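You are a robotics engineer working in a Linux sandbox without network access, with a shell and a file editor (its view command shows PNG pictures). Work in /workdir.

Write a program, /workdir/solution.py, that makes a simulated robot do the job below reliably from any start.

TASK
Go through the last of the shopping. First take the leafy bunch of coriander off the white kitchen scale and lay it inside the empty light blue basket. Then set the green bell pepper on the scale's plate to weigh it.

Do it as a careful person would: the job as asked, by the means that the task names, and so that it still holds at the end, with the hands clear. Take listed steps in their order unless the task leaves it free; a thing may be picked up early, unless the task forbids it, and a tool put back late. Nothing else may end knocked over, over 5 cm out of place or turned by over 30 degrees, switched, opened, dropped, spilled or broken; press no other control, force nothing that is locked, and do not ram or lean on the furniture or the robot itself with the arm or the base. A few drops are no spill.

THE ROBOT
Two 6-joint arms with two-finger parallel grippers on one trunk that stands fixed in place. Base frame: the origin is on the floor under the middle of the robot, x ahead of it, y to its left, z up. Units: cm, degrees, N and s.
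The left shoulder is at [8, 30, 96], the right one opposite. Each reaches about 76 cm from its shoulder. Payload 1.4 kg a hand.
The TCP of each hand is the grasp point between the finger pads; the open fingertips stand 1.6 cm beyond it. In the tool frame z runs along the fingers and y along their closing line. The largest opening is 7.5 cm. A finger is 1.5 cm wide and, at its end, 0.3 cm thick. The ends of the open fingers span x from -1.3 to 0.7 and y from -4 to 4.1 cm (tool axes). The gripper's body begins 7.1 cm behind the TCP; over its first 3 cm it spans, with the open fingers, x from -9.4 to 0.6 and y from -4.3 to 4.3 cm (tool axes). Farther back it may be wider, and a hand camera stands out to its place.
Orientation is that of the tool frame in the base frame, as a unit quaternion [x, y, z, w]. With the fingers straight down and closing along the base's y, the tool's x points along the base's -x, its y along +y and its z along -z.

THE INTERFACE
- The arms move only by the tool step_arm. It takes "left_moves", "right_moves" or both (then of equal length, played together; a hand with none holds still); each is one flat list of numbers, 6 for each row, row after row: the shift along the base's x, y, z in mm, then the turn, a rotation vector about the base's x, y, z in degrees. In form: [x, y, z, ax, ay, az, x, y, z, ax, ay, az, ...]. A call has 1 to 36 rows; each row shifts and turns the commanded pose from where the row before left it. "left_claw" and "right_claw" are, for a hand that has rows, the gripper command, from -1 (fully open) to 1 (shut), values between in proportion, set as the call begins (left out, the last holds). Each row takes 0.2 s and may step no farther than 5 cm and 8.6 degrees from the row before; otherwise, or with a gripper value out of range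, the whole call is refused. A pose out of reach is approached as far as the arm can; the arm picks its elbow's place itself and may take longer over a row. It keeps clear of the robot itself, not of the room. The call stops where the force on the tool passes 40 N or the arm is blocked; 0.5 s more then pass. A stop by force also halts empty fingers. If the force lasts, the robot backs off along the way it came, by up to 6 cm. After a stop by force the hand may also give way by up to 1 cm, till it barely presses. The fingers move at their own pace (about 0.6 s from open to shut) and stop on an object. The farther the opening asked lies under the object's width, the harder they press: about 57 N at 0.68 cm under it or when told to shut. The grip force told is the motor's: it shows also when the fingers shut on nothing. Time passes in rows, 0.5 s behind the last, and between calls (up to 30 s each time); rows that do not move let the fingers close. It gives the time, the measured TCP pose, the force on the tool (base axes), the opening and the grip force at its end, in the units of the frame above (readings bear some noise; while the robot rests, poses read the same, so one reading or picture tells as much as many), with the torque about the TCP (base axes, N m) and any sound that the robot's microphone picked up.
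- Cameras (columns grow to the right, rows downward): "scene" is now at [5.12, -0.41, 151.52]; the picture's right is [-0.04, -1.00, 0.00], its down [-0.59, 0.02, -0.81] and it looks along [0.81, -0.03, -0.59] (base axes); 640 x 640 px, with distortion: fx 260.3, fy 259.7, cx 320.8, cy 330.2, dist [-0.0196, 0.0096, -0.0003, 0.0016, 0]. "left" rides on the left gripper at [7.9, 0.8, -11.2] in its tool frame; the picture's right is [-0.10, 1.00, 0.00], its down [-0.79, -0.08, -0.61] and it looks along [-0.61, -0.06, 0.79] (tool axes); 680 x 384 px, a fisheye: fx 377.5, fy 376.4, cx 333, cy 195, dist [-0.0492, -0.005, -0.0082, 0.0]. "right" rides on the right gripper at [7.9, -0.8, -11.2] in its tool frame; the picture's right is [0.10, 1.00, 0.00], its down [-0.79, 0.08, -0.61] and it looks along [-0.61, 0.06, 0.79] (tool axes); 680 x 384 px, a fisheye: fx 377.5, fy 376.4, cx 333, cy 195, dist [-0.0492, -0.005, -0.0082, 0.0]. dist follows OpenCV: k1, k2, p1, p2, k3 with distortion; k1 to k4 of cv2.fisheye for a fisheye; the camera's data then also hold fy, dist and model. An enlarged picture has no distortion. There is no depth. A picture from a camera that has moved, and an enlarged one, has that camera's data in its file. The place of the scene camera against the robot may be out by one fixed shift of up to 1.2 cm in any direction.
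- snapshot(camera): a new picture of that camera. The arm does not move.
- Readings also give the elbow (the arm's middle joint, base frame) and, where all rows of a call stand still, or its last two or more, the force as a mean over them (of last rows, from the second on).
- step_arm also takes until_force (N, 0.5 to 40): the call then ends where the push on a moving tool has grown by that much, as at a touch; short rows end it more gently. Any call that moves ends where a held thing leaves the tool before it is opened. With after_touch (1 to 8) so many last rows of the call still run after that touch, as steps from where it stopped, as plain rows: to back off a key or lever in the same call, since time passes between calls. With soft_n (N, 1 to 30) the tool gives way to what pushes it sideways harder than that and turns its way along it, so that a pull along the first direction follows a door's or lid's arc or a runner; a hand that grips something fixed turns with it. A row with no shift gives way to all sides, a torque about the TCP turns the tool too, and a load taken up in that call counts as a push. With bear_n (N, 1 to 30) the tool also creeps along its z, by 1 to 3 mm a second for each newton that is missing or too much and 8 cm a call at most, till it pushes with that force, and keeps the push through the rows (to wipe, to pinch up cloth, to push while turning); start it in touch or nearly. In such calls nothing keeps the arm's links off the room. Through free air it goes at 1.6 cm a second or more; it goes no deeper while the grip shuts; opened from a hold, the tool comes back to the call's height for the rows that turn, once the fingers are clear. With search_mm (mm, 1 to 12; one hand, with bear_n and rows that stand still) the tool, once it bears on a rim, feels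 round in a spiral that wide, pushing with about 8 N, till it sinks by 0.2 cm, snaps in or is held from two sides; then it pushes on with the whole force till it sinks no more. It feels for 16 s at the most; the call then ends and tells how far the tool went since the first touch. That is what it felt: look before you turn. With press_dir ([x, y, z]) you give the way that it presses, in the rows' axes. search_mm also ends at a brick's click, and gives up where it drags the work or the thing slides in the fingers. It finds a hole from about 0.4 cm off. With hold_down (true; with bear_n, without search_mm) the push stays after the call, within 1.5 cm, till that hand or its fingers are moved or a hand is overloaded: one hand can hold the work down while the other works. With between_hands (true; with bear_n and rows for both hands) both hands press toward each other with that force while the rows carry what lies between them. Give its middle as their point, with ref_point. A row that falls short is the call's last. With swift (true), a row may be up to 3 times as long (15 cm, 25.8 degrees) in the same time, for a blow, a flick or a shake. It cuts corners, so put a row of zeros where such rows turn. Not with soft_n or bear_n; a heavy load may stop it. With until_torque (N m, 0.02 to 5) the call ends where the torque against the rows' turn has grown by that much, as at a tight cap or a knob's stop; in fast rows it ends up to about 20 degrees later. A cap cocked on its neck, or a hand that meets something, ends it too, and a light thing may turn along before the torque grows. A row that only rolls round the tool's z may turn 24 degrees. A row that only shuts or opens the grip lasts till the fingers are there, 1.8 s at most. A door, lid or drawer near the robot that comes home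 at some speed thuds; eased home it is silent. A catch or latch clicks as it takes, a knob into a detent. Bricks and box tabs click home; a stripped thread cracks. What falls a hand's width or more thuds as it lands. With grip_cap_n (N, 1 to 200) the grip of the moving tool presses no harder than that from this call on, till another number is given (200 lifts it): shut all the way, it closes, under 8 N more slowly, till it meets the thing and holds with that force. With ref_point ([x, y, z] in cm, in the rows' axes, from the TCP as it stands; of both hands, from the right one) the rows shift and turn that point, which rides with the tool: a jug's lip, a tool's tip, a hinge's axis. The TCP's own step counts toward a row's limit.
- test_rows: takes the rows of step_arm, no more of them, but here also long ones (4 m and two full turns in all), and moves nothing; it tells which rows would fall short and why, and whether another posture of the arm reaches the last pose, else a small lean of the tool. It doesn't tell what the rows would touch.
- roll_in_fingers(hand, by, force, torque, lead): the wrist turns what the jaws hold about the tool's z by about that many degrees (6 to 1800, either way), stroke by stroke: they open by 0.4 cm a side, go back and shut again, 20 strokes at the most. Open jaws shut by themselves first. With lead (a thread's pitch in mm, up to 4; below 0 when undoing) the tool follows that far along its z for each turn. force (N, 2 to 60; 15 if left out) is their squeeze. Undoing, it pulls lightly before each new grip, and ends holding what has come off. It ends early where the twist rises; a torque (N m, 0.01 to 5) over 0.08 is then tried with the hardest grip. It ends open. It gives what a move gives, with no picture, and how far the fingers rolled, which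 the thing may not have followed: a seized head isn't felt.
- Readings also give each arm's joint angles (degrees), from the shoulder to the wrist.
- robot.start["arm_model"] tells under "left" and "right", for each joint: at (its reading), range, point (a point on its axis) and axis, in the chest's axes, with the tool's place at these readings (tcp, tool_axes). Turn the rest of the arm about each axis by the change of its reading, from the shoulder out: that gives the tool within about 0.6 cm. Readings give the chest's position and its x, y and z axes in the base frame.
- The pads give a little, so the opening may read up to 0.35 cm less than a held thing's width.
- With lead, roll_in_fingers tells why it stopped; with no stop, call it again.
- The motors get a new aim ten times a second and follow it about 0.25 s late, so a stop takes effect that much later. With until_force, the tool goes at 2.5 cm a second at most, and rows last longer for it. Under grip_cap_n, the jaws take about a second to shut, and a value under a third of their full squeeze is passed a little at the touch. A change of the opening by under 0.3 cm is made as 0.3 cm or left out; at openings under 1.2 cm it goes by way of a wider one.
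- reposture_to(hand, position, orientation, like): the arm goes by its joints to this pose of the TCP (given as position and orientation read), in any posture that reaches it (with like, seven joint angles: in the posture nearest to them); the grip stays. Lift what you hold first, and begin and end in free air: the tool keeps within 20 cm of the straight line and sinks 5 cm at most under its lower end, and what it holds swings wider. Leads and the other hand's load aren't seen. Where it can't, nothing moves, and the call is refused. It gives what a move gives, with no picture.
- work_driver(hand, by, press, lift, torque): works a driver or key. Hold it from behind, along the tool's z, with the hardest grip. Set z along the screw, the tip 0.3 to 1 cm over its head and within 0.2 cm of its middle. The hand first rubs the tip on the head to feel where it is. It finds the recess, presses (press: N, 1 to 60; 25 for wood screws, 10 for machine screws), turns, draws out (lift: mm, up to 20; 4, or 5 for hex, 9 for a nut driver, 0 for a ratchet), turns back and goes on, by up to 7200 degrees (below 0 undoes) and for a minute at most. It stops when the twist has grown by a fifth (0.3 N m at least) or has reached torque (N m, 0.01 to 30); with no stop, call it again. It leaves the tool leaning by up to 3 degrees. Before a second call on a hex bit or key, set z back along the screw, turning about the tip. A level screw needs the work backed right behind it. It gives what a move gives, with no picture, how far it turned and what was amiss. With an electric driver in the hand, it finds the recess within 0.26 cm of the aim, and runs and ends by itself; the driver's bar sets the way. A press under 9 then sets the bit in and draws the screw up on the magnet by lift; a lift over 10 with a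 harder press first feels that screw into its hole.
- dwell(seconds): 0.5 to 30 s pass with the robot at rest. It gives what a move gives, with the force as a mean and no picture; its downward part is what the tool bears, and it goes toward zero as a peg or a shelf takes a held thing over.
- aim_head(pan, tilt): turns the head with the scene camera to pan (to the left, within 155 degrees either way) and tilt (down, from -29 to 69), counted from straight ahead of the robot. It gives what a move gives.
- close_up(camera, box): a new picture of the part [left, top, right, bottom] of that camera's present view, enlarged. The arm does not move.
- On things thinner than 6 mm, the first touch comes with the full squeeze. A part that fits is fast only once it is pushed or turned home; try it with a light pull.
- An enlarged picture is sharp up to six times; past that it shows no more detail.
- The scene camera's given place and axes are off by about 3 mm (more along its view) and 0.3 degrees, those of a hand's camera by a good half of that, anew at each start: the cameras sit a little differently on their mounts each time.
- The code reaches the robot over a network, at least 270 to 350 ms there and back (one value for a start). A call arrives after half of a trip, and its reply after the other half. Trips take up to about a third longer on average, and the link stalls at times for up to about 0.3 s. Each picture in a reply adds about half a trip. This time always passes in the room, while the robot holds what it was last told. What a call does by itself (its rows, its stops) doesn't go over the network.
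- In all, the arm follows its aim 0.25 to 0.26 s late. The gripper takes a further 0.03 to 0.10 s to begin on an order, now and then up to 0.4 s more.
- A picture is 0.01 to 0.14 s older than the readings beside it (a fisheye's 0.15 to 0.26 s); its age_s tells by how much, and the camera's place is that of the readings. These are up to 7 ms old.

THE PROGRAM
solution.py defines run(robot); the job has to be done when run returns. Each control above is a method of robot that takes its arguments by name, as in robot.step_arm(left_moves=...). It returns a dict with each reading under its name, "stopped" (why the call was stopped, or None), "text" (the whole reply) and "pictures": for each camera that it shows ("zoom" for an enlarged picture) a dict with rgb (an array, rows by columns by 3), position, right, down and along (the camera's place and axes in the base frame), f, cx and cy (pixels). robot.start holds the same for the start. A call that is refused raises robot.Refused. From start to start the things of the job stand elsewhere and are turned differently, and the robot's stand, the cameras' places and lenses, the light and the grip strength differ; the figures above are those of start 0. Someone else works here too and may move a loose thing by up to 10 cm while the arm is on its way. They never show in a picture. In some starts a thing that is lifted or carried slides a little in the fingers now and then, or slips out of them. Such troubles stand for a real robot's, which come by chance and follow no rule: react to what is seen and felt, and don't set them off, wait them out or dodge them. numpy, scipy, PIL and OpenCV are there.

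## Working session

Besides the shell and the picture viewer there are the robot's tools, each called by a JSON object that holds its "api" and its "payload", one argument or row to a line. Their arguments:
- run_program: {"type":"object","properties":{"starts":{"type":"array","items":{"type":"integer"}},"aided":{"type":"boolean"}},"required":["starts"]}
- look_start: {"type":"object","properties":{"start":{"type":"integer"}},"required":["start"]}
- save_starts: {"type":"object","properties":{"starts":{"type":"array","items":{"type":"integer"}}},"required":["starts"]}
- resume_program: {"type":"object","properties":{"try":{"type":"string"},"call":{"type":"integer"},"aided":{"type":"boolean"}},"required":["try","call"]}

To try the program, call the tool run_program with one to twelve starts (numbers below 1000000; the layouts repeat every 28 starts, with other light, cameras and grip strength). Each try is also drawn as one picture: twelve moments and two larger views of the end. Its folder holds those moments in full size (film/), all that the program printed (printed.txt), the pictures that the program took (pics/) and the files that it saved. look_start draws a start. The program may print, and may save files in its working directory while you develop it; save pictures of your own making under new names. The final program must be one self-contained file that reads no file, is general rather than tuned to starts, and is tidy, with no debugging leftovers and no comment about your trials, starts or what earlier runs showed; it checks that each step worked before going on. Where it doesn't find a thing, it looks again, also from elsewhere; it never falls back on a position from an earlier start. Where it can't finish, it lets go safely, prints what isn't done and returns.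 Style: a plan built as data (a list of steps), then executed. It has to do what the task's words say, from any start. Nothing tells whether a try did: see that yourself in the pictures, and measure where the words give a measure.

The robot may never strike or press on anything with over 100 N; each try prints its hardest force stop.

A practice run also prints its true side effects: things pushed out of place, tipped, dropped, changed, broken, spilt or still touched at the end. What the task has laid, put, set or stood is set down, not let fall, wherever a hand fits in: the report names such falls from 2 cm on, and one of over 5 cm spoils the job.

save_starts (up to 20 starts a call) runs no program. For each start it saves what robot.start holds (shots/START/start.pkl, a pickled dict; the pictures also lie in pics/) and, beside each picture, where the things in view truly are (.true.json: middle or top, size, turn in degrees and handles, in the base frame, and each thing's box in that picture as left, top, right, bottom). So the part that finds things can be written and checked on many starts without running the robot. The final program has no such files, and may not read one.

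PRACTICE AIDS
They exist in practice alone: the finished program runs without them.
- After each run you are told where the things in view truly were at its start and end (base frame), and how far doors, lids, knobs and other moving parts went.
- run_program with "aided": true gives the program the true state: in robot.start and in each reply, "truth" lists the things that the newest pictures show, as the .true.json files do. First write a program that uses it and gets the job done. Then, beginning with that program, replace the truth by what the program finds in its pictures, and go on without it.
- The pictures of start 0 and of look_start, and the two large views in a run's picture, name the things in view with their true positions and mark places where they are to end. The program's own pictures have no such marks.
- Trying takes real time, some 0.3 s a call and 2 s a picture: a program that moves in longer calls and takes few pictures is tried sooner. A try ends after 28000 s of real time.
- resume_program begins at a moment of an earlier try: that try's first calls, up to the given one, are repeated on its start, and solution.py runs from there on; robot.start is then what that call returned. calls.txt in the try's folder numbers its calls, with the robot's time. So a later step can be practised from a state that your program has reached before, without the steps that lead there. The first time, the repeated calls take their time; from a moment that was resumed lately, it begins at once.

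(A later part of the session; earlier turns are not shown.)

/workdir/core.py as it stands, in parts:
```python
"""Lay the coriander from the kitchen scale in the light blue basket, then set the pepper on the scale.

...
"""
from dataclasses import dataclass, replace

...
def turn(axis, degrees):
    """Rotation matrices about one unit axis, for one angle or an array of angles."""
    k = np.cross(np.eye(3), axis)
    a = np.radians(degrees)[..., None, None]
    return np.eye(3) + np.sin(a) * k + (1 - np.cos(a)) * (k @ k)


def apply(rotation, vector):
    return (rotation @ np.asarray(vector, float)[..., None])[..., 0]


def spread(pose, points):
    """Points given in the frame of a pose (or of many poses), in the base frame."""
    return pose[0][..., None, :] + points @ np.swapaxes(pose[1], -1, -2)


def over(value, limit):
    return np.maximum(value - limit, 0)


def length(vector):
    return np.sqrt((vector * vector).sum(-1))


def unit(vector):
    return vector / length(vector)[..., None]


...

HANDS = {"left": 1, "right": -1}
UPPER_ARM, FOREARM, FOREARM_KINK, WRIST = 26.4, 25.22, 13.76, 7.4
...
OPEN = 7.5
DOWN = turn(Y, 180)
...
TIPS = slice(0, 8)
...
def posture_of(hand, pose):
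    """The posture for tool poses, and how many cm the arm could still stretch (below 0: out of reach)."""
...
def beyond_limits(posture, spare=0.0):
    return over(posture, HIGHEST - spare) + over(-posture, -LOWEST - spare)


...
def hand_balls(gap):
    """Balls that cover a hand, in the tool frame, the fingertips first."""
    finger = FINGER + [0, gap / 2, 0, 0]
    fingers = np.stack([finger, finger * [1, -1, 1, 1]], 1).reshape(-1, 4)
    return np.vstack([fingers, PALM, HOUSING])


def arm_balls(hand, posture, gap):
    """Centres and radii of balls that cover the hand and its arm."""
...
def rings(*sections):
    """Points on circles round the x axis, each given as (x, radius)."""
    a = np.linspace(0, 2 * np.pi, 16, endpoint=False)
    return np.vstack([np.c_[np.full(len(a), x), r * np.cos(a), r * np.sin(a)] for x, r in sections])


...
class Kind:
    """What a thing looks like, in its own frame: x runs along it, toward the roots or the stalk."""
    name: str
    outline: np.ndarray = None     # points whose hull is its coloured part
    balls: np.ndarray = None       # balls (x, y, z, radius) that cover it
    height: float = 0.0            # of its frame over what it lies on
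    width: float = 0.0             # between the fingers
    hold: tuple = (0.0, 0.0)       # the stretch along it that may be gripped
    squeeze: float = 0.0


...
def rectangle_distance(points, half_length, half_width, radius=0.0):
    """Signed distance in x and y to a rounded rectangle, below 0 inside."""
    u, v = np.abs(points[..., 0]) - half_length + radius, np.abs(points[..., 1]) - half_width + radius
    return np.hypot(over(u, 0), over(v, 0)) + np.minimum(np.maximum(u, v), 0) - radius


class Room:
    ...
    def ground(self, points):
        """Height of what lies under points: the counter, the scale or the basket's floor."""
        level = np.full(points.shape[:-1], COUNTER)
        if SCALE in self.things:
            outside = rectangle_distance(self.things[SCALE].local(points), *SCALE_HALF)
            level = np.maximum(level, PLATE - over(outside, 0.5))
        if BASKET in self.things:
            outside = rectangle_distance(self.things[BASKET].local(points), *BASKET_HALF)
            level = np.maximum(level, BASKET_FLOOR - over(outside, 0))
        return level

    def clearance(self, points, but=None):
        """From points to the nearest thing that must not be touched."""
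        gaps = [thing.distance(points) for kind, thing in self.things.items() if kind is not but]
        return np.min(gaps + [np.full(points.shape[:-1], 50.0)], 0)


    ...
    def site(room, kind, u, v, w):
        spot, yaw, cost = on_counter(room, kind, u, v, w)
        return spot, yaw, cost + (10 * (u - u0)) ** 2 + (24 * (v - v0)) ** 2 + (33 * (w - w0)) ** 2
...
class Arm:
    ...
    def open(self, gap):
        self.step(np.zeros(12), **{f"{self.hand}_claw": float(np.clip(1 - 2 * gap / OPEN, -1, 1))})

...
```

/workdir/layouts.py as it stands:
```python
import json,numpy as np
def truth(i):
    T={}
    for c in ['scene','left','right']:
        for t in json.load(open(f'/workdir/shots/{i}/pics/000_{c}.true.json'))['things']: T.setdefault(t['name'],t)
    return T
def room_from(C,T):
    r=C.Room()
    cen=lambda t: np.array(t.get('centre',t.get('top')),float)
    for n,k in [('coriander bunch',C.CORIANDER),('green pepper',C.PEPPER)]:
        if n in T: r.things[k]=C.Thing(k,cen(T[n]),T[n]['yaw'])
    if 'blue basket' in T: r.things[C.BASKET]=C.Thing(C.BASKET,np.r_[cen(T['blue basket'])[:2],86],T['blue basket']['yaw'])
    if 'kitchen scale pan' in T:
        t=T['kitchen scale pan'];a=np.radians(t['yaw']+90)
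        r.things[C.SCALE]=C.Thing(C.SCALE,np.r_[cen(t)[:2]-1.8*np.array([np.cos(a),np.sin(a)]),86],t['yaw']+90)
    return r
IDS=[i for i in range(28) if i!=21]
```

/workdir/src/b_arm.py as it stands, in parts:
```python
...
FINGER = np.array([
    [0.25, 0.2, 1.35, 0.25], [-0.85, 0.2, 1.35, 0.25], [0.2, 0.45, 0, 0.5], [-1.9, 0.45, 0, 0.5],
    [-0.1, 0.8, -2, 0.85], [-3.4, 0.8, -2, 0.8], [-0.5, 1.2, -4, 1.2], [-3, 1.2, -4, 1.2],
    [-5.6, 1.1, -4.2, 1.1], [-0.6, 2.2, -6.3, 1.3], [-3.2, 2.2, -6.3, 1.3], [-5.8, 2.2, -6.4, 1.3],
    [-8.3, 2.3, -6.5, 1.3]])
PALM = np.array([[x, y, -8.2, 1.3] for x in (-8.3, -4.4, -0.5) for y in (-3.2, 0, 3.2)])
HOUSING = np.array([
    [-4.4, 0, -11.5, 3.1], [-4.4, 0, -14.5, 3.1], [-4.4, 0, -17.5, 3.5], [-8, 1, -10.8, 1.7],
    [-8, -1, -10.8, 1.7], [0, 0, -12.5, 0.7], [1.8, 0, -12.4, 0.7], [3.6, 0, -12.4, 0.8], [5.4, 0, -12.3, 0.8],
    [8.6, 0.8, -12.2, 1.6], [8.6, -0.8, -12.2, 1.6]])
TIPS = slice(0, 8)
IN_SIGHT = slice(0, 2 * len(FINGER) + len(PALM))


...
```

View /workdir/view/a.png

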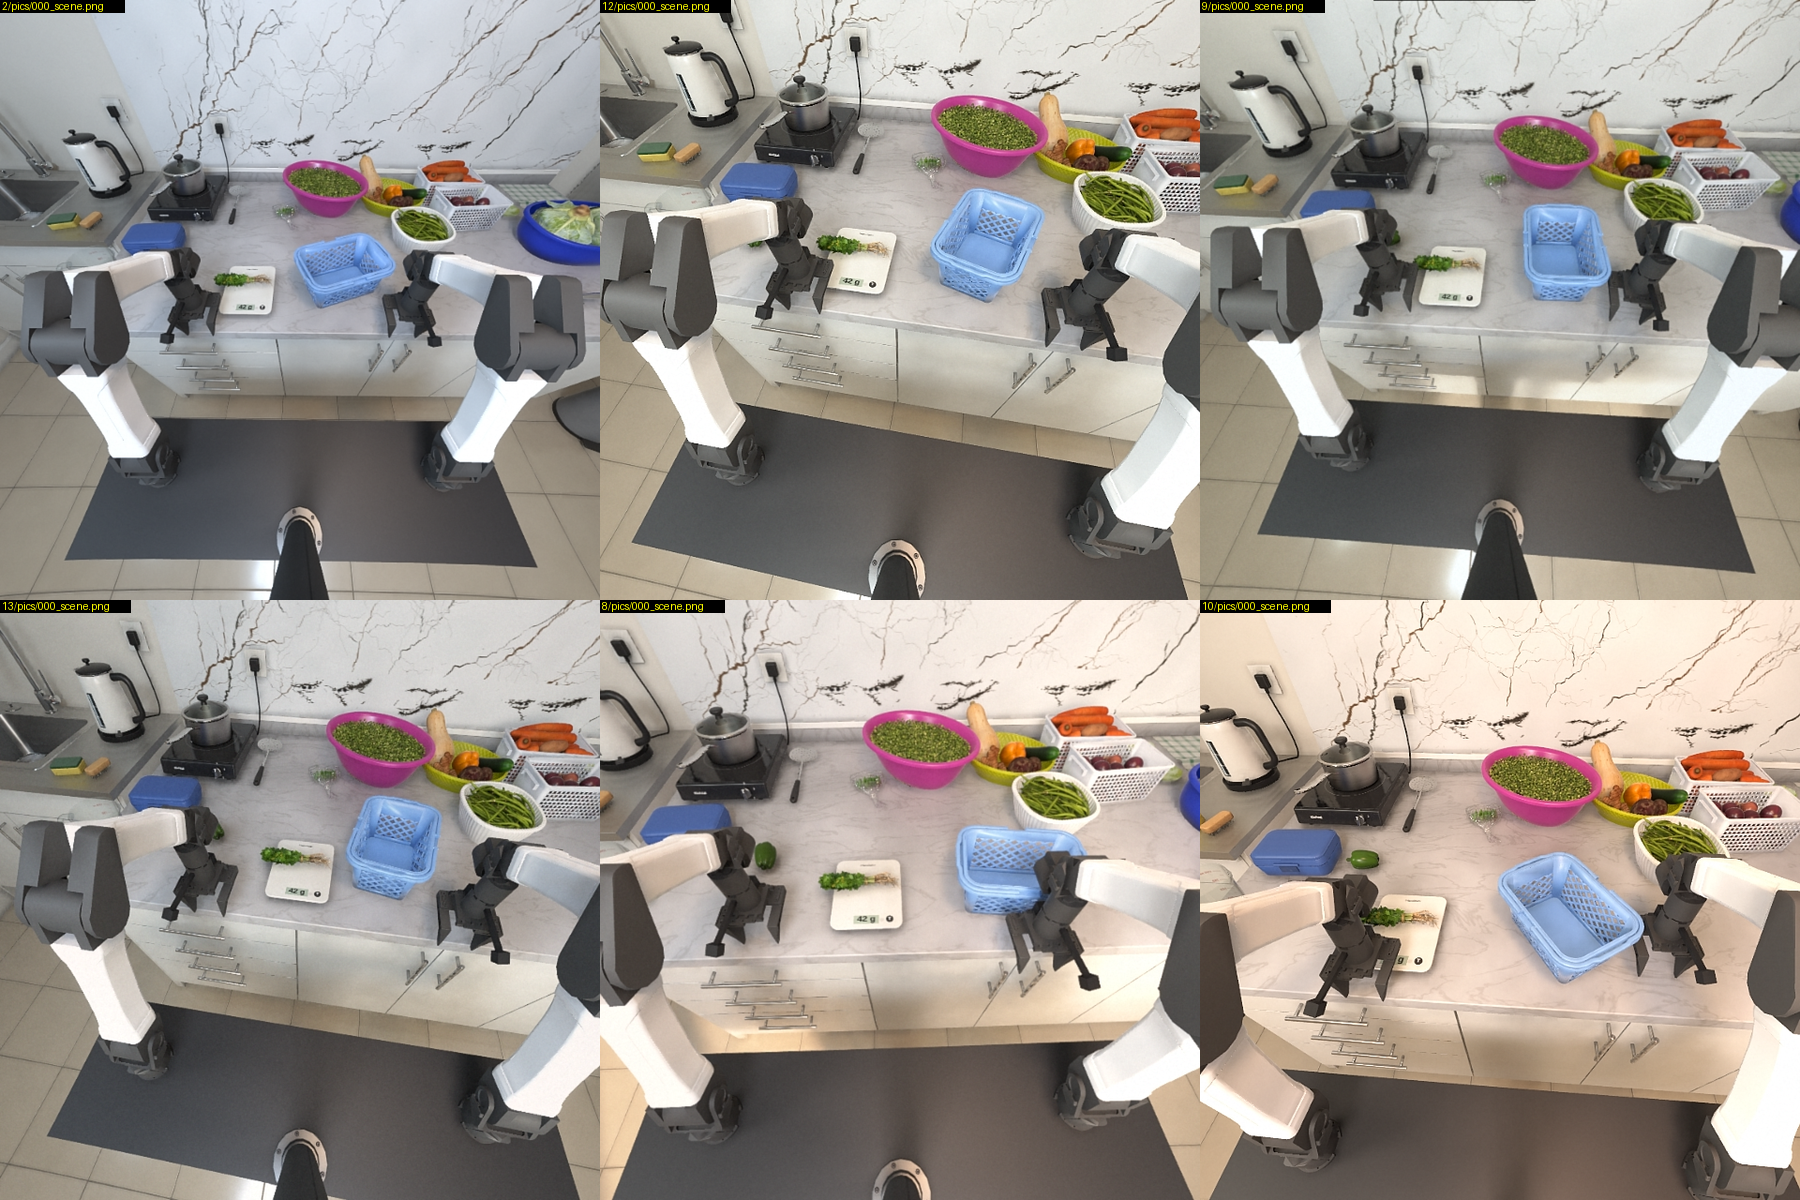

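```bash
cd /workdir; mkdir -p old; cp -r src old/src1; cp core.py old/core1.py; cat build.py
cat > src/c_things.py <<'E'
# ---------------------------------------------------------------- the things

COUNTER = 86.0
SCALE_HEIGHT, BASKET_HEIGHT, BASKET_FLOOR = 1.8, 13.0, 0.4
BASKET_HALF = np.array([10.8, 6.9])
SCALE_HALF = np.array([11.0, 8.5])
PLATE_MIDDLE = np.array([1.8, 0, SCALE_HEIGHT])
TARE_BUTTON = np.array([-8.6, -5.5, SCALE_HEIGHT])


def rings(*sections):
    """Points on circles round the x axis, each given as (x, radius)."""
    a = np.linspace(0, 2 * np.pi, 16, endpoint=False)
    return np.vstack([np.c_[np.full(len(a), x), r * np.cos(a), r * np.sin(a)] for x, r in sections])


def rounded_rectangle(half_length, half_width, radius, z):
    a = np.radians(np.arange(7.5, 360, 15))
    corners = np.sign(np.c_[np.cos(a), np.sin(a)]) * [half_length - radius, half_width - radius]
    return np.c_[corners + radius * np.c_[np.cos(a), np.sin(a)], np.full(len(a), z)]


def rectangle_distance(points, half_length, half_width, radius=0.0):
    """Signed distance in x and y to a rounded rectangle, below 0 inside."""
    u, v = np.abs(points[..., 0]) - half_length + radius, np.abs(points[..., 1]) - half_width + radius
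    return np.hypot(over(u, 0), over(v, 0)) + np.minimum(np.maximum(u, v), 0) - radius


def ball_distance(points, balls):
    """From each point to the nearest of some balls (centres, radii)."""
    centres, radii = balls
    squares = ((points ** 2).sum(-1)[..., None] + (centres ** 2).sum(-1)[..., None, :]
               - 2 * points @ np.swapaxes(centres, -1, -2))
    return (np.sqrt(over(squares, 0)) - radii).min(-1)


@dataclass(eq=False)
class Kind:
    """What a thing looks like, in its own frame: x runs along it, toward the roots or the stalk."""
    name: str
    outline: np.ndarray            # points whose hull is its coloured part
    balls: np.ndarray = None       # balls (x, y, z, radius) that cover it
    height: float = 0.0            # of its frame over what it lies on
    width: float = 0.0             # between the fingers
    hold: tuple = (0.0, 0.0)       # the stretch along it that may be gripped
    squeeze: float = 0.0
    roll: float = 0.0              # by how much it may be rolled and still lie quiet
    headroom: float = 0.0          # how high it is carried


CORIANDER = Kind(
    "coriander", rings((-9.7, 0.9), (-8.8, 2.1), (-5.5, 2.6), (-1.5, 2.5), (1.3, 1.9), (2.2, 1.1)),
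    np.array([[-7.9, 0, 0, 1.8], [-5, 0, 0, 1.8], [-2, 0, 0, 1.8], [1, 0, 0, 1.5], [3.5, 0, 0, 1.2],
              [6, 0, 0, 1.3], [8.4, 0, 0, 1.3]]),
    height=1.8, width=4.0, hold=(-6.0, 4.0), squeeze=25, roll=360, headroom=BASKET_HEIGHT + 4)
PEPPER = Kind(
    "pepper",
    rings((-4.2, 1.3), (-3.85, 1.75), (-0.9, 2.6), (1, 2.7), (2.2, 2.45), (3.15, 1.8), (4.6, 0.1)) @ turn(Y, 10.5),
    np.array([[-2.2, 0, 0, 2.3], [-0.4, 0, 0, 2.6], [1.3, 0, 0, 2.6]]),
    height=2.6, width=5.4, hold=(-0.8, 1.0), squeeze=25, roll=10, headroom=5)
BASKET = Kind(
    "basket", np.vstack([rounded_rectangle(14.7, 10.4, 5, z) for z in (12.1, BASKET_HEIGHT)]
                        + [rounded_rectangle(11.2, 7.3, 1.7, 0.2)]))
SCALE = Kind("scale", np.vstack([rounded_rectangle(*SCALE_HALF, 2, z) for z in (0, SCALE_HEIGHT)]))


@dataclass(eq=False)
class Thing:
    kind: Kind
    centre: np.ndarray
    yaw: float
    pitch: float = 0.0

    @classmethod
    def held(cls, kind, pose, grip):
        """The thing that a tool at a pose holds; a grip is the thing's pose in the tool frame."""
        x, y, z = pose[1] @ grip[1][:, 0]
        return cls(kind, pose[0] + pose[1] @ grip[0], np.degrees(np.arctan2(y, x)), -np.degrees(np.arcsin(z)))

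    @property
    def pose(self):
        return self.centre, turn(Z, self.yaw) @ turn(Y, self.pitch)

    def grip(self, pose):
        return (self.centre - pose[0]) @ pose[1], pose[1].T @ self.pose[1]

    def local(self, points):
        return (points - self.centre) @ self.pose[1]

    def point(self, local):
        return self.centre + apply(self.pose[1], local)

    def balls(self):
        return spread(self.pose, self.kind.balls[:, :3]), self.kind.balls[:, 3]

    def distance(self, points):
        """From points to the thing's surface; of the scale, only the button counts."""
        p = self.local(points)
        if self.kind is BASKET:
            rise = np.clip(p[..., 2] / BASKET_HEIGHT, 0, 1)
            side = rectangle_distance(p, 10.95 + 2 * rise, 7.05 + 1.9 * rise, 1.8 + 1.3 * rise)
            wall = np.hypot(side, over(p[..., 2], BASKET_HEIGHT - 0.2)) - 0.2
            rim = np.hypot(side - 1.3, p[..., 2] - BASKET_HEIGHT + 0.6) - 0.7
            return np.minimum(wall, rim)
        if self.kind is SCALE:
            return length(p - TARE_BUTTON) - 1.5
        ends = self.kind.balls[[0, -1], 0]
        p[..., 0] -= np.clip(p[..., 0], *ends)
        return length(p) - self.kind.balls[:, 3].max()


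@dataclass(eq=False)
class Room:
    """What is known of the counter: its height, the things on it, and balls that cover an arm in the way."""
    things: dict = field(default_factory=dict)
    level: float = COUNTER
    arm: tuple = None

    def having(self, thing):
        return replace(self, things={**self.things, thing.kind: thing})

    def lacking(self, kind):
        return replace(self, things={key: thing for key, thing in self.things.items() if key is not kind})

    def aligned(self, seen):
        """The whole room shifted so that one thing lies where a hand's camera sees it."""
        shift = seen.centre - self.things[seen.kind].centre
        things = {kind: replace(thing, centre=thing.centre + shift) for kind, thing in self.things.items()}
        return Room(things, self.level + shift[2], self.arm and (self.arm[0] + shift, self.arm[1])).having(seen)

    def ground(self, points):
        """Height of what lies under points: the counter, the scale or the basket's floor."""
        rise = np.zeros(points.shape[:-1])
        for kind, half, top in ((SCALE, SCALE_HALF + 0.5, SCALE_HEIGHT), (BASKET, BASKET_HALF, BASKET_FLOOR)):
            if kind in self.things:
                rise = np.maximum(rise, top - over(rectangle_distance(self.things[kind].local(points), *half), 0))
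        return self.level + rise

    def clearance(self, points):
        """From points to the nearest thing that must not be touched."""
        gaps = [thing.distance(points) for thing in self.things.values()]
        return np.min(gaps + [ball_distance(points, self.arm) if self.arm else np.full(points.shape[:-1], 50)], 0)

E
sed -i 's/from dataclasses import dataclass, replace/from dataclasses import dataclass, field, replace/' src/a_head.py
cat > src/d_plan.py <<'E'
# ---------------------------------------------------------------- choosing grips

LET_GO = 1.8                             # by how much the fingers open to let go
STANDOFF = 6.0                           # from how far the hand closes in on a thing, and backs off
CLEAR_HEIGHT = BASKET_HEIGHT + 3         # over this, nothing stands in the way
HANDOVER_COST = 4.0
LAY_RANGES = [(-1, 1), (-1, 1), (-1, 1), (-180, 180), (-20, 20)]
MEETING_RANGES = [(-8, 15), (-25, 25), (15, 35), (-200, 200), (-25, 25), (-130, 130), (-130, 130)]


def search(cost, ranges, near=None, count=3000):
    """The least cost within the ranges and its values: random tries, of which ever fewer are improved on."""
    random, step = np.random.default_rng(0), 0.12
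    low, high = np.array(ranges, float).T
    if near is not None:
        low, high = np.clip([near - 0.06 * (high - low), near + 0.06 * (high - low)], low, high)
        count, step = count // 4, 0.3
    best = random.uniform(low, high, (count, len(low)))
    best_cost = cost(*best.T)
    for chains in (48, 24, 12, 6, 3, 1):
        keep = np.argsort(best_cost)[:chains]
        best, best_cost = best[keep], best_cost[keep]
        for _ in range(5):
            shape = (chains, count // 7 // chains + 1, len(low))
            moves = random.normal(size=shape) * (random.random(shape) < 3.5 / len(low))
            moves *= (high - low) * step * np.exp(0.7 * random.normal(size=shape[:2] + (1,)))
            moves[:, 0] = 0
            tries = np.clip(best[:, None] + moves, low, high)
            costs = cost(*tries.reshape(-1, len(low)).T).reshape(shape[:2])
            best, best_cost = tries[np.arange(chains), costs.argmin(1)], costs.min(1)
        step *= 0.65
    return best_cost[0], best[0]


def reach_cost(hand, pose, gap):
    """How near its limits an arm stands at tool poses, and the balls that cover it there."""
    posture, slack = posture_of(hand, pose)
    cost = ((beyond_limits(posture) ** 2).sum(-1) + (over(np.abs(posture[..., 5]), 103) / 8) ** 2
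            + (over(posture[..., 3], 80) / 6) ** 2 + (posture[..., 4] / 50) ** 2
            + (over(1.5, slack) / 1.2) ** 2 + 60 * over(0.3, slack))
    return cost, arm_balls(hand, posture, gap)


def posture_cost(room, hand, pose, gap):
    """How ill an arm stands at tool poses: near its limits, or near things."""
    cost, (centres, radii) = reach_cost(hand, pose, gap)
    clear = (room.clearance(centres) - radii).min(-1)
    above = (centres[..., 2] - room.ground(centres) - radii)[..., TIPS.stop:].min(-1)
    nearest = np.minimum(clear, above + 0.5)
    return cost + over(2.8, nearest) ** 2 + 20 * over(1, nearest) + (over(5, clear) / 3) ** 2


def tip_height(room, pose, gap):
    """How high the lower fingertip is over what lies under it."""
    tips = hand_balls(gap)[TIPS]
    centres = spread(pose, tips[:, :3])
    return (centres[..., 2] - tips[:, 3] - room.ground(centres)).min(-1)


def backed_off(pose, distance):
    """A pose drawn back between the fingers' own line and straight up, square to their closing line."""
    position, rotation = pose
    return position + distance * unit(Z - rotation[..., 2, 1, None] * rotation[..., 1] - rotation[..., 2]), rotation


def grip_ranges(kind):
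    return [(-30, 30), (-65, 65), (-45, 45), kind.hold]


def grip_cost(skew, lean, bank, along):
    return (skew / 15) ** 2 + (lean / 35) ** 2 + (bank / 20) ** 2 + (along / 5) ** 2


def pick_pose(room, thing, facing, skew, lean, bank, along):
    """The tool's pose to grip a thing, the grip, and by how much the ground keeps the tool back.

    The tool faces either end, is skewed about the vertical, leans along the thing and banks round it.
    """
    centre, lying = thing.pose
    rotation = turn(Z, skew) @ lying @ turn(Z, facing) @ turn(X, bank) @ turn(Y, lean) @ DOWN
    core = centre + np.asarray(along)[..., None] * lying[..., 0]
    lacking = 0.35 - tip_height(room, (core, rotation), OPEN)
    back = np.maximum(lacking / np.maximum(-rotation[..., 2, 2], 0.2), -0.3)
    position = core - back[..., None] * rotation[..., 2]
    inverse = np.swapaxes(rotation, -1, -2)
    return (position, rotation), (apply(inverse, centre - position), inverse @ lying), back


def pick_cost(room, hand, thing, facing, *values):
    pose, grip, back = pick_pose(room, thing, facing, *values)
    cost = posture_cost(room.lacking(thing.kind), hand, pose, OPEN) + (over(back, 0.4) / 0.4) ** 2
    return cost + grip_cost(*values), pose, grip


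def in_basket(room, kind, u, v, w):
    """A site gives a spot, a yaw and their cost for u, v and w between -1 and 1."""
    basket = room.things[BASKET]
    spot, yaw = np.stack([3 * u, 4 * v, 0 * u], -1), 180 * (w > 0) + 70 * (np.abs(w) - 0.5)
    outside = rectangle_distance(spread((spot, turn(Z, yaw)), kind.balls[:, :3]), *BASKET_HALF) + kind.balls[:, 3]
    return basket.point(spot), basket.yaw + yaw, 0.5 * (u ** 2 + v ** 2) + 15 * over(outside, 0).max(-1)


def on_plate(room, kind, u, v, w):
    spot = room.things[SCALE].point(PLATE_MIDDLE + np.stack([2 * u, 2 * v, 0 * u], -1))
    return spot, 200 * w, 4 * (u ** 2 + v ** 2)


def lay_cost(room, hand, kind, grip, site, u, v, w, roll, slope):
    """The cost of laying a gripped thing on a site, and the tool's pose to let go at."""
    room = room.lacking(kind)
    spot, yaw, cost = site(room, kind, u, v, w)
    spot[..., 2] = room.ground(spot) + kind.height
    lying = turn(Z, yaw) @ turn(Y, slope) @ turn(X, roll)
    rotation = lying @ np.swapaxes(grip[1], -1, -2)
    position = spot - apply(rotation, grip[0])
    centres, radii = spread((spot, lying), kind.balls[:, :3]), kind.balls[:, 3]
    fall = np.maximum((room.ground(centres) + radii - centres[..., 2]).max(-1),
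                      0.2 - tip_height(room, (position, rotation), kind.width + LET_GO))
    pose = position + fall[..., None] * Z, rotation
    clear = (room.clearance(centres + fall[..., None, None] * Z) - radii).min(-1)
    return (cost + posture_cost(room, hand, pose, kind.width + LET_GO) + (fall / 0.8) ** 2 + 10 * over(fall, 1.6)
            + (roll / kind.roll) ** 2 + (slope / 10) ** 2 + (over(1.2, clear) / 0.5) ** 2), pose


def meeting_cost(room, giver, kind, grip, taking, x, y, z, yaw, pitch, roll, bank):
    """The cost of passing a gripped thing on, high over the scale, and the giving tool's pose."""
    facing, lean, along = taking
    offered = Thing(kind, room.things[SCALE].centre + np.stack([x, y, z], -1), yaw, pitch)
    rotation = offered.pose[1] @ turn(X, roll) @ np.swapaxes(grip[1], -1, -2)
    pose = offered.centre - apply(rotation, grip[0]), rotation
    taken = pick_pose(room, offered, facing, 0, lean, bank, along)[0]
    (giving, first), (taking, second), (nearing, third) = (
        reach_cost(hand, at, OPEN)
        for hand, at in ((giver, pose), (OTHER[giver], taken), (OTHER[giver], backed_off(taken, STANDOFF))))
    apart = (ball_distance(first[0], second) - first[1]).min(-1)
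    low = np.min([(centres[..., 2] - radii).min(-1) for centres, radii in (first, second, third)], 0) - room.level
    return (giving + (taking + nearing) / 2 + over(4.5, apart) ** 2 + over(CLEAR_HEIGHT, low) ** 2
            + (pitch / 20) ** 2 + ((z - 15) / 15) ** 2 + (over(0, x) / 8) ** 2 + (y / 25) ** 2), pose


@dataclass(eq=False)
class Route:
    """How a thing is taken: by which hand and grip and, if it is passed on, by which (facing, lean, along)."""
    cost: float
    hand: str
    facing: float
    grip: np.ndarray
    taking: tuple = None


def choose_route(room, kind, site):
    """The best way of getting a thing to a site: with one hand or, where that is clearly worse, with both."""
    thing, ways, routes = room.things[kind], [(hand, facing) for hand in HANDS for facing in (0, 180)], []
    for hand, facing in ways:
        def direct(*values):
            cost, _, grip = pick_cost(room, hand, thing, facing, *values[:4])
            return cost + lay_cost(room, hand, kind, grip, site, *values[4:])[0]
        cost, values = search(direct, grip_ranges(kind) + LAY_RANGES[:3] + [(-60, 60), LAY_RANGES[4]])
        routes.append(Route(cost, hand, facing, values[:4]))
    if kind is not CORIANDER or min(route.cost for route in routes) < HANDOVER_COST + 1:
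        return min(routes, key=lambda route: route.cost)
    takings = []
    for hand, facing in ways:
        def laying(lean, along, *values):
            grip = pick_pose(Room(level=0), thing, facing, 0, lean, 0, along)[1]
            return lay_cost(room, hand, kind, grip, site, *values)[0] + grip_cost(0, lean, 0, along)
        for stretch in ((kind.hold[0], -2.5), (0.5, kind.hold[1])):
            cost, values = search(laying, [(-45, 45), stretch] + LAY_RANGES[:3] + [(-60, 60), LAY_RANGES[4]])
            takings.append((cost, OTHER[hand], (facing, *values[:2])))
    for later, hand, taking in sorted(takings)[:4]:
        for facing in (0, 180):
            def passing(*values):
                cost, _, grip = pick_cost(room, hand, thing, facing, *values[:4])
                return cost + meeting_cost(room, hand, kind, grip, taking, *values[4:])[0]
            cost, values = search(passing, grip_ranges(kind) + MEETING_RANGES)
            routes.append(Route(cost + later + HANDOVER_COST, hand, facing, values[:4], taking))
    return min(routes, key=lambda route: route.cost)

E
sed -i 's/^HANDS = {"left": 1, "right": -1}/HANDS = {"left": 1, "right": -1}\nOTHER = {"left": "right", "right": "left"}/' src/b_arm.py
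cat src/a_head.py src/b_arm.py src/c_things.py src/d_plan.py > pl.py
cat > tplan.py <<'E'
import pl as C, time, sys
from pl import *
from layouts import *
np.set_printoptions(precision=1,suppress=True,linewidth=220)
for i in (map(int,sys.argv[1:]) if sys.argv[1:] else IDS):
    room=room_from(C,truth(i))
    if SCALE not in room.things: c=room.things[CORIANDER].centre;room.things[SCALE]=Thing(SCALE,np.r_[c[0]-2,c[1]-2.5,86],0)
    t0=time.time();r=choose_route(room,CORIANDER,in_basket);t1=time.time()
    th=room.things[CORIANDER]
    c1,pose,grip=pick_cost(room,r.hand,th,r.facing,*r.grip)
    s='%2d %5s %5.1f pick %.1f f%3d %s'%(i,r.hand,r.cost,c1,r.facing,r.grip);h=r.hand
    if r.taking:
        c2,v=search(lambda *v:meeting_cost(room,r.hand,CORIANDER,grip,r.taking,*v)[0],MEETING_RANGES)
        s+=' taking %s meet %.1f %s'%(np.array(r.taking),c2,v);h=OTHER[h]
        grip=pick_pose(Room(level=0),th,r.taking[0],0,r.taking[1],0,r.taking[2])[1]
    c3,v=search(lambda *v:lay_cost(room,h,CORIANDER,grip,in_basket,*v)[0],LAY_RANGES)
    print(s,'lay %.1f'%c3,v,'%.0fs'%(t1-t0),flush=True)
E
export OMP_NUM_THREADS=1 OPENBLAS_NUM_THREADS=1; (python3 tplan.py 2 12 9 13 8 23 > /tmp/a.txt 2>&1 & python3 tplan.py 19 22 20 17 5 1 > /tmp/b.txt 2>&1; wait); cat /tmp/a.txt /tmp/b.txt
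```

```text
import glob
src=''.join(open(f).read() for f in sorted(glob.glob('/workdir/src/*.py'))).rstrip()+'\n'
open('/workdir/core.py','w').write(src)
 2  left  41.4 pick 4.9 f  0 [ 21.9 -45.4   4.4  -2.9] lay 36.1 [ 0.1 -0.   0.4 12.1  3. ] 19s
12  left  42.2 pick 4.8 f  0 [ 14.4 -53.5   5.8  -2.2] lay 36.7 [ -0.2  -0.4  -0.2 -23.4   0.4] 19s
 9 right  19.0 pick 8.6 f180 [-23.2 -46.8 -10.8   4. ] lay 10.4 [  0.6  -0.3  -0.8 -23.8 -11.6] 20s
13 right  22.6 pick 17.6 f180 [-21.2 -54.6 -20.2  -4.8] lay 5.0 [  0.7   0.    1.  -43.4   4.9] 21s
 8 right   8.8 pick 5.2 f180 [-13.7 -48.7  -9.9  -5.1] lay 3.5 [ -0.5   0.1  -0.9 -22.3  -2. ] 19s
23 right   5.7 pick 3.3 f180 [ -4.8 -38.5  -8.2  -5.9] lay 2.3 [ -0.2   0.   -0.8 -16.3   3.8] 21s
19 right  21.6 pick 10.7 f180 [-28.7 -46.3 -11.3   4. ] lay 9.4 [  0.    0.1   0.  -32.  -11.5] 20s
22 right  22.4 pick 11.2 f180 [-21.5 -50.3 -12.9   4. ] lay 11.1 [  0.4  -0.7  -0.6 -31.6 -11.7] 19s
20  left  18.7 pick 3.7 f180 [13.9 26.3  1.3  4. ] lay 14.9 [ -0.4   0.1  -1.  -37.2   1.8] 21s
17  left  13.3 pick 3.1 f180 [-17.6  10.1  -6.3   3.1] lay 8.5 [-0.   0.   0.  26.9 -8.3] 23s
 5 right   7.1 pick 3.9 f180 [ -9.6 -37.9 -12.9  -5.8] lay 2.6 [-0.   0.4 -0.4 -3.6  1.4] 17s
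 1 right  10.2 pick 6.3 f180 [-13.6 -45.8 -15.9  -5.8] lay 2.7 [ -0.3   0.2  -0.9 -25.1   0.6] 22s
```

```bash
cd /workdir; cat > t3.py <<'E'
import pl as C, time, sys
from pl import *
from layouts import *
np.set_printoptions(precision=1,suppress=True,linewidth=220)
for i in map(int,sys.argv[1:]):
    room=room_from(C,truth(i));kind=CORIANDER;thing=room.things[kind];site=in_basket
    takings=[]
    for hand,facing in (('right',0),('right',180)):
        def laying(lean, along, *values):
            grip = pick_pose(Room(level=0), thing, facing, 0, lean, 0, along)[1]
            return lay_cost(room, hand, kind, grip, site, *values)[0] + grip_cost(0, lean, 0, along)
        for stretch in ((kind.hold[0], -2.5), (0.5, kind.hold[1])):
            cost, values = search(laying, [(-45, 45), stretch] + LAY_RANGES[:3] + [(-60, 60), LAY_RANGES[4]])
            print(i,hand,facing,'%.1f'%cost,values);taking=(facing,*values[:2])
            if cost>15: continue
            for f in (0,180):
                def passing(*values):
                    cost, _, grip = pick_cost(room, 'left', thing, f, *values[:4])
                    return cost + meeting_cost(room, 'left', kind, grip, taking, *values[4:])[0]
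                c, v = search(passing, grip_ranges(kind) + MEETING_RANGES)
                print('      ',f,'%.1f'%c,'pick %.1f'%pick_cost(room,'left',thing,f,*v[:4])[0],v)
E
export OMP_NUM_THREADS=1 OPENBLAS_NUM_THREADS=1; (python3 t3.py 2 8 > /tmp/a.txt 2>&1 & python3 t3.py 12 22 > /tmp/b.txt 2>&1; wait); cat /tmp/a.txt /tmp/b.txt
```

```text
2 right 0 5.6 [  6.9  -4.6  -0.1  -0.5  -0.5 -21.7   8.4]
       0 119.9 pick 3.3 [ 12.8 -41.    3.8   4.   -1.2  -2.3  15.  -21.2   3.2 -76.5  96.4]
       180 120.4 pick 4.2 [ 16.4  28.7  -0.3  -5.3  -6.3 -23.   20.9 -73.2  22.3 119.4  25.1]
2 right 0 5.4 [-25.3   3.2  -0.2  -0.3   0.7  17.6  -5.2]
       0 114.6 pick 4.0 [ 12.5 -35.8   5.4  -5.5  -0.6  -0.1  15.8 -16.6   2.2 -34.4 101.1]
       180 115.9 pick 2.9 [  12.    16.7   -5.1   -4.    -1.4  -19.    16.3    0.5   12.1 -114.8   65.1]
2 right 180 5.2 [-29.5  -3.7  -0.2  -0.2  -0.8 -14.1   6.1]
       0 116.3 pick 2.9 [ 11.6 -37.2   4.5   3.4  -3.5  -6.3  16.1 -29.   -5.7 -64.9 -99.4]
       180 118.1 pick 6.9 [ -28.7  -37.9   -7.2    2.5   -0.8   -1.7   20.3 -190.8    2.6   -0.   110. ]
2 right 180 5.6 [-3.   3.   0.1 -0.5  0.5 22.4 -7.4]
       0 118.6 pick 4.3 [   9.8  -35.5    6.7   -5.9    0.6   -8.2   22.3  -21.6   -7.7  -81.9 -111.2]
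       180 117.3 pick 3.2 [ -11.7  -26.9   -9.9   -5.9   -1.1  -10.6   18.8 -183.9    0.4   87.4   95.9]
8 right 0 3.3 [ 0.9 -2.5  0.1  0.1 -0.5  2.4  1.8]
       0 118.7 pick 5.4 [ -4.6 -54.5   6.4  -6.   -0.6   0.6  16.1 -40.7   1.9  -7.5  83.3]
       180 113.8 pick 1.8 [  1.   16.6  -0.4  -6.    5.8 -23.1  18.7 -90.3   2.9 112.7  30.6]
8 right 0 2.6 [-3.4  0.5  0.  -0.  -0.5 -0.  -0.5]
       0 113.9 pick 3.0 [ -7.1 -33.2   2.9  -6.    2.    1.1  15.6 -47.9   1.6  -9.2  99.3]
       180 112.9 pick 1.0 [  3.3  15.1   0.   -4.    2.9 -22.   26.2 -88.9   6.4 125.7  37.7]
8 right 180 3.0 [-9.2 -2.5 -0.1 -0.   0.5  1.6  2.4]
       0 114.2 pick 2.0 [   8.8  -28.2    3.9    3.9   -2.1    8.4   17.1  -15.7    1.4  -53.2 -101.1]
       180 119.5 pick 7.1 [-19.5 -13.  -12.3   3.9  -1.7   3.3  15.9 163.    7.9  25.6  99.8]
8 right 180 2.7 [-1.5  0.5 -0.  -0.  -0.5 -0.   1.2]
       0 121.8 pick 2.4 [ 14.4 -28.3   3.1   4.    5.1   6.4  16.3 -10.3 -14.6 -48.1 -91.3]
       180 120.7 pick 6.0 [ -27.1   21.   -14.    -6.     7.4    7.3   27.   -53.   -12.1    5.3 -124.7]
12 right 0 10.8 [-22.2  -6.   -0.3   0.5  -0.4  19.4  11.6]
       0 113.8 pick 2.7 [ 12.3 -32.8   5.3   2.3  -2.2  -3.9  18.7  -4.9   0.5 -51.5 106.2]
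       180 117.4 pick 6.2 [ -26.2  -43.9   -5.9    3.1   -1.8   -0.9   23.5  122.     2.   -33.9 -117.8]
12 right 0 5.8 [-38.8   4.    0.4   0.1  -0.8  12.7  -3.2]
       0 114.9 pick 3.5 [  12.4  -39.4    5.5   -3.6   -1.7   -5.8   17.5   14.2   -0.8 -103.5  100.2]
       180 115.4 pick 2.7 [   6.7    3.3   -8.8   -3.2   -1.9  -11.8   16.    26.3    3.6 -103.4   97.5]
12 right 180 5.3 [-40.6  -5.    0.3   0.    0.8  -6.7   5.3]
       0 116.8 pick 2.9 [  16.5  -35.     3.3    2.    -5.9   -2.2   16.8  -36.1   -9.1  -47.1 -107.7]
       180 116.6 pick 3.5 [  1.9  -3.7 -10.9   3.   -1.3 -13.9  18.9 200.    1.1  86.7  83.8]
12 right 180 16.5 [ 1.1  0.5  0.3 -0.  -0.1 20.4 -4.6]
22 right 0 13.1 [-34.8  -6.    0.4  -0.    0.5  -7.2  13.2]
       0 113.7 pick 2.8 [ 12.9 -35.3   5.5   2.3  -0.6   0.3  19.6  -3.5  -1.8 -51.  107.8]
       180 119.5 pick 5.9 [   5.9    5.6  -11.2    4.    -0.6   -2.    16.9   31.7    3.2 -113.8   70. ]
22 right 0 7.9 [-45.    4.   -0.4   0.2   0.2 -13.6  -4.5]
       0 114.4 pick 3.2 [  9.6 -36.5   5.5  -4.2  -0.8  -1.8  16.6  16.4   0.1 -98.3  97. ]
       180 115.3 pick 3.1 [  6.1   8.4  -8.3  -3.4   0.1  -5.8  15.3  22.8   1.1 -96.4  97. ]
22 right 180 6.6 [-45.   -5.8  -0.2   0.3  -0.4  16.    5.9]
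       0 117.3 pick 3.0 [  16.2  -39.3    2.5    1.4   -6.8    2.5   19.3  -45.5  -10.5  -47.9 -117.8]
       180 117.9 pick 4.9 [  1.5   0.  -12.7   2.3  -1.  -11.6  16.9 200.    3.4  88.1  80.5]
22 right 180 31.2 [-26.3   2.1   0.1   0.2  -0.1   8.9   6.4]
```

```bash
cd /workdir; python3 - <<'E'
s=open('src/d_plan.py').read()
s=s.replace("low = np.min([(centres[..., 2] - radii).min(-1) for centres, radii in (first, second, third)], 0) - room.level",
"low = np.min([(centres[..., 2] - radii)[..., HAND].min(-1) for centres, radii in (first, second, third)], 0)")
s=s.replace("over(CLEAR_HEIGHT, low) ** 2","over(room.level + CLEAR_HEIGHT, low) ** 2")
open('src/d_plan.py','w').write(s)
s=open('src/b_arm.py').read()
s=s.replace("IN_SIGHT = slice(0, 2 * len(FINGER) + len(PALM))","IN_SIGHT = slice(0, 2 * len(FINGER) + len(PALM))\nHAND = slice(0, IN_SIGHT.stop + len(HOUSING))")
open('src/b_arm.py','w').write(s)
E
cat src/a_head.py src/b_arm.py src/c_things.py src/d_plan.py > pl.py
export OMP_NUM_THREADS=1 OPENBLAS_NUM_THREADS=1; (python3 tplan.py 0 1 2 3 4 5 6 7 8 9 10 11 12 13 > /tmp/a.txt 2>&1 & python3 tplan.py 14 15 16 17 18 19 20 22 23 24 25 26 27 > /tmp/b.txt 2>&1; wait); cat /tmp/a.txt /tmp/b.txt
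```

```text
 0 right   6.2 pick 3.2 f180 [-10.5 -35.4  -8.3  -5.6] lay 2.4 [  0.   -0.1  -0.7 -21.7   0.7] 19s
 1 right  10.2 pick 6.3 f180 [-13.6 -45.8 -15.9  -5.8] lay 2.7 [ -0.3   0.2  -0.9 -25.1   0.6] 19s
 2  left  14.5 pick 4.1 f  0 [ 13.4 -38.4   4.6  -5.6] taking [  0.  -25.3   3.2] meet 0.9 [ -0.2  -1.9  23.9 -16.8  -0.4 -40.1  92.6] lay 4.5 [-0.2 -0.3  0.7 17.1 -5.4] 16s
 3 right   2.4 pick 0.2 f180 [ 3.6 -0.3 -3.7  0.3] lay 2.2 [  0.    0.4   0.5 -15.7   2. ] 3s
 4 right   3.7 pick 1.1 f  0 [ 2.7  9.2  5.3 -0.2] lay 2.5 [ 0.  -0.4  0.5  9.6 -1.7] 4s
 5 right   7.1 pick 3.9 f180 [ -9.6 -37.9 -12.9  -5.8] lay 2.6 [-0.   0.4 -0.4 -3.6  1.4] 22s
 6 right   8.4 pick 5.3 f180 [-10.4 -49.7 -12.5  -5.4] lay 2.7 [  0.4  -0.2   0.9 -20.8  -2.1] 18s
 7 right   3.3 pick 1.2 f180 [ -5.2 -20.   -4.5  -2.4] lay 2.1 [ -0.1  -0.3  -0.6 -17.1  -1.4] 3s
 8 right   8.8 pick 5.2 f180 [-13.7 -48.7  -9.9  -5.1] lay 3.5 [ -0.5   0.1  -0.9 -22.3  -2. ] 22s
 9  left  11.2 pick 1.6 f  0 [ -1.  -23.5   2.5  -4.7] taking [  0.  -23.1   3.8] meet 1.4 [ -0.7  -1.6  25.  -11.6  -2.1 -38.8  97.9] lay 3.2 [-0.2 -0.4  0.5 13.3 -4.3] 22s
10  left   4.5 pick 0.3 f180 [-2.8  6.  -2.1  1.8] lay 4.2 [ -0.1  -0.6  -0.5 -26.   -4.4] 3s
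11 right   6.5 pick 3.9 f180 [ -7.9 -41.1 -11.6  -5.8] lay 2.6 [  0.1  -0.    0.8 -22.1  -0.9] 22s
12  left  15.2 pick 3.9 f  0 [ 13.2 -39.4   5.2  -4.5] taking [  0.  -38.8   4. ] meet 1.5 [ -0.9  -8.5  23.9  10.9  -0.3 -96.5  92.2] lay 3.9 [ 0.3  0.2 -0.8 14.7 -3.5] 22s
13  left  15.3 pick 3.2 f  0 [  8.8 -41.2   4.6  -4.2] taking [  0.  -41.7   4. ] meet 1.2 [  -0.7   -1.9   24.5    8.2    0.7 -100.2   94.7] lay 4.8 [ 0.4  0.2 -0.8 17.5 -4.1] 22s
14 right   2.5 pick 0.4 f180 [-3.1 -9.  -4.6 -0.6] lay 2.0 [ -0.1  -0.4  -0.6 -18.3  -0.7] 3s
15 right   4.2 pick 1.6 f  0 [ 2.4  8.9  5.8 -0.4] lay 2.4 [ 0.  -0.5  0.5 11.  -1.6] 3s
16 right   3.4 pick 0.9 f  0 [10.7  4.3  3.   1. ] lay 2.5 [-0.1  0.4 -0.3  9.  -2.5] 3s
17  left  13.3 pick 3.1 f180 [-17.6  10.1  -6.3   3.1] lay 8.5 [-0.   0.   0.  26.9 -8.3] 19s
18 right   7.6 pick 4.2 f180 [ -6.2 -47.7 -10.6  -5.7] lay 3.3 [  0.3  -0.1   0.8 -18.8  -2. ] 17s
19  left  10.9 pick 2.8 f180 [11.  32.5 -0.  -4. ] taking [ 0.  -3.2  0.5] meet 1.4 [ -1.2 -16.3  26.6 -76.4  10.  126.9  42.8] lay 2.6 [ 0.  -0.   0.5  0.3 -0.5] 17s
20  left  13.3 pick 3.1 f180 [15.  27.2 -1.  -4.4] taking [  0.  -28.2   3.6] meet 1.8 [ -2.   -8.6  21.5   5.   -3.4 -75.5  75.5] lay 3.3 [ 0.2  0.1 -0.7  9.4 -3.3] 20s
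22  left  16.5 pick 3.3 f  0 [  8.3 -39.8   5.3  -4.3] taking [  0. -45.   4.] meet 1.2 [ -0.5  -2.4  24.2  13.4   0.8 -99.6  93.8] lay 5.6 [ -0.4   0.2   0.2 -18.6  -4.1] 19s
23 right   5.7 pick 3.3 f180 [ -4.8 -38.5  -8.2  -5.9] lay 2.3 [ -0.2   0.   -0.8 -16.3   3.8] 21s
24  left  11.2 pick 1.3 f180 [ -6.2 -20.3  -2.9   3.5] taking [180.  -26.9  -4.5] meet 1.7 [  -1.2   -6.    27.  -182.2    6.    33.1  109.2] lay 2.7 [ -0.1  -0.3  -0.6 -12.6   5.1] 19s
25  left  11.7 pick 1.3 f  0 [ -2.7 -16.9   2.8  -4.6] taking [  0.  -34.2   3.9] meet 1.7 [ -1.   -2.3  26.7  -3.6  -1.8 -49.2 105.4] lay 3.2 [ 0.3  0.1 -0.8  9.8 -3.1] 19s
26 right   5.3 pick 2.4 f180 [ -7.2 -36.3  -2.8  -4.7] lay 2.8 [  0.2   0.1   0.7 -15.3  -2.2] 19s
27 right   7.1 pick 3.7 f180 [-12.  -43.2  -6.6  -5.1] lay 3.0 [ -0.4   0.1  -0.9 -16.7  -1.1] 21s
```

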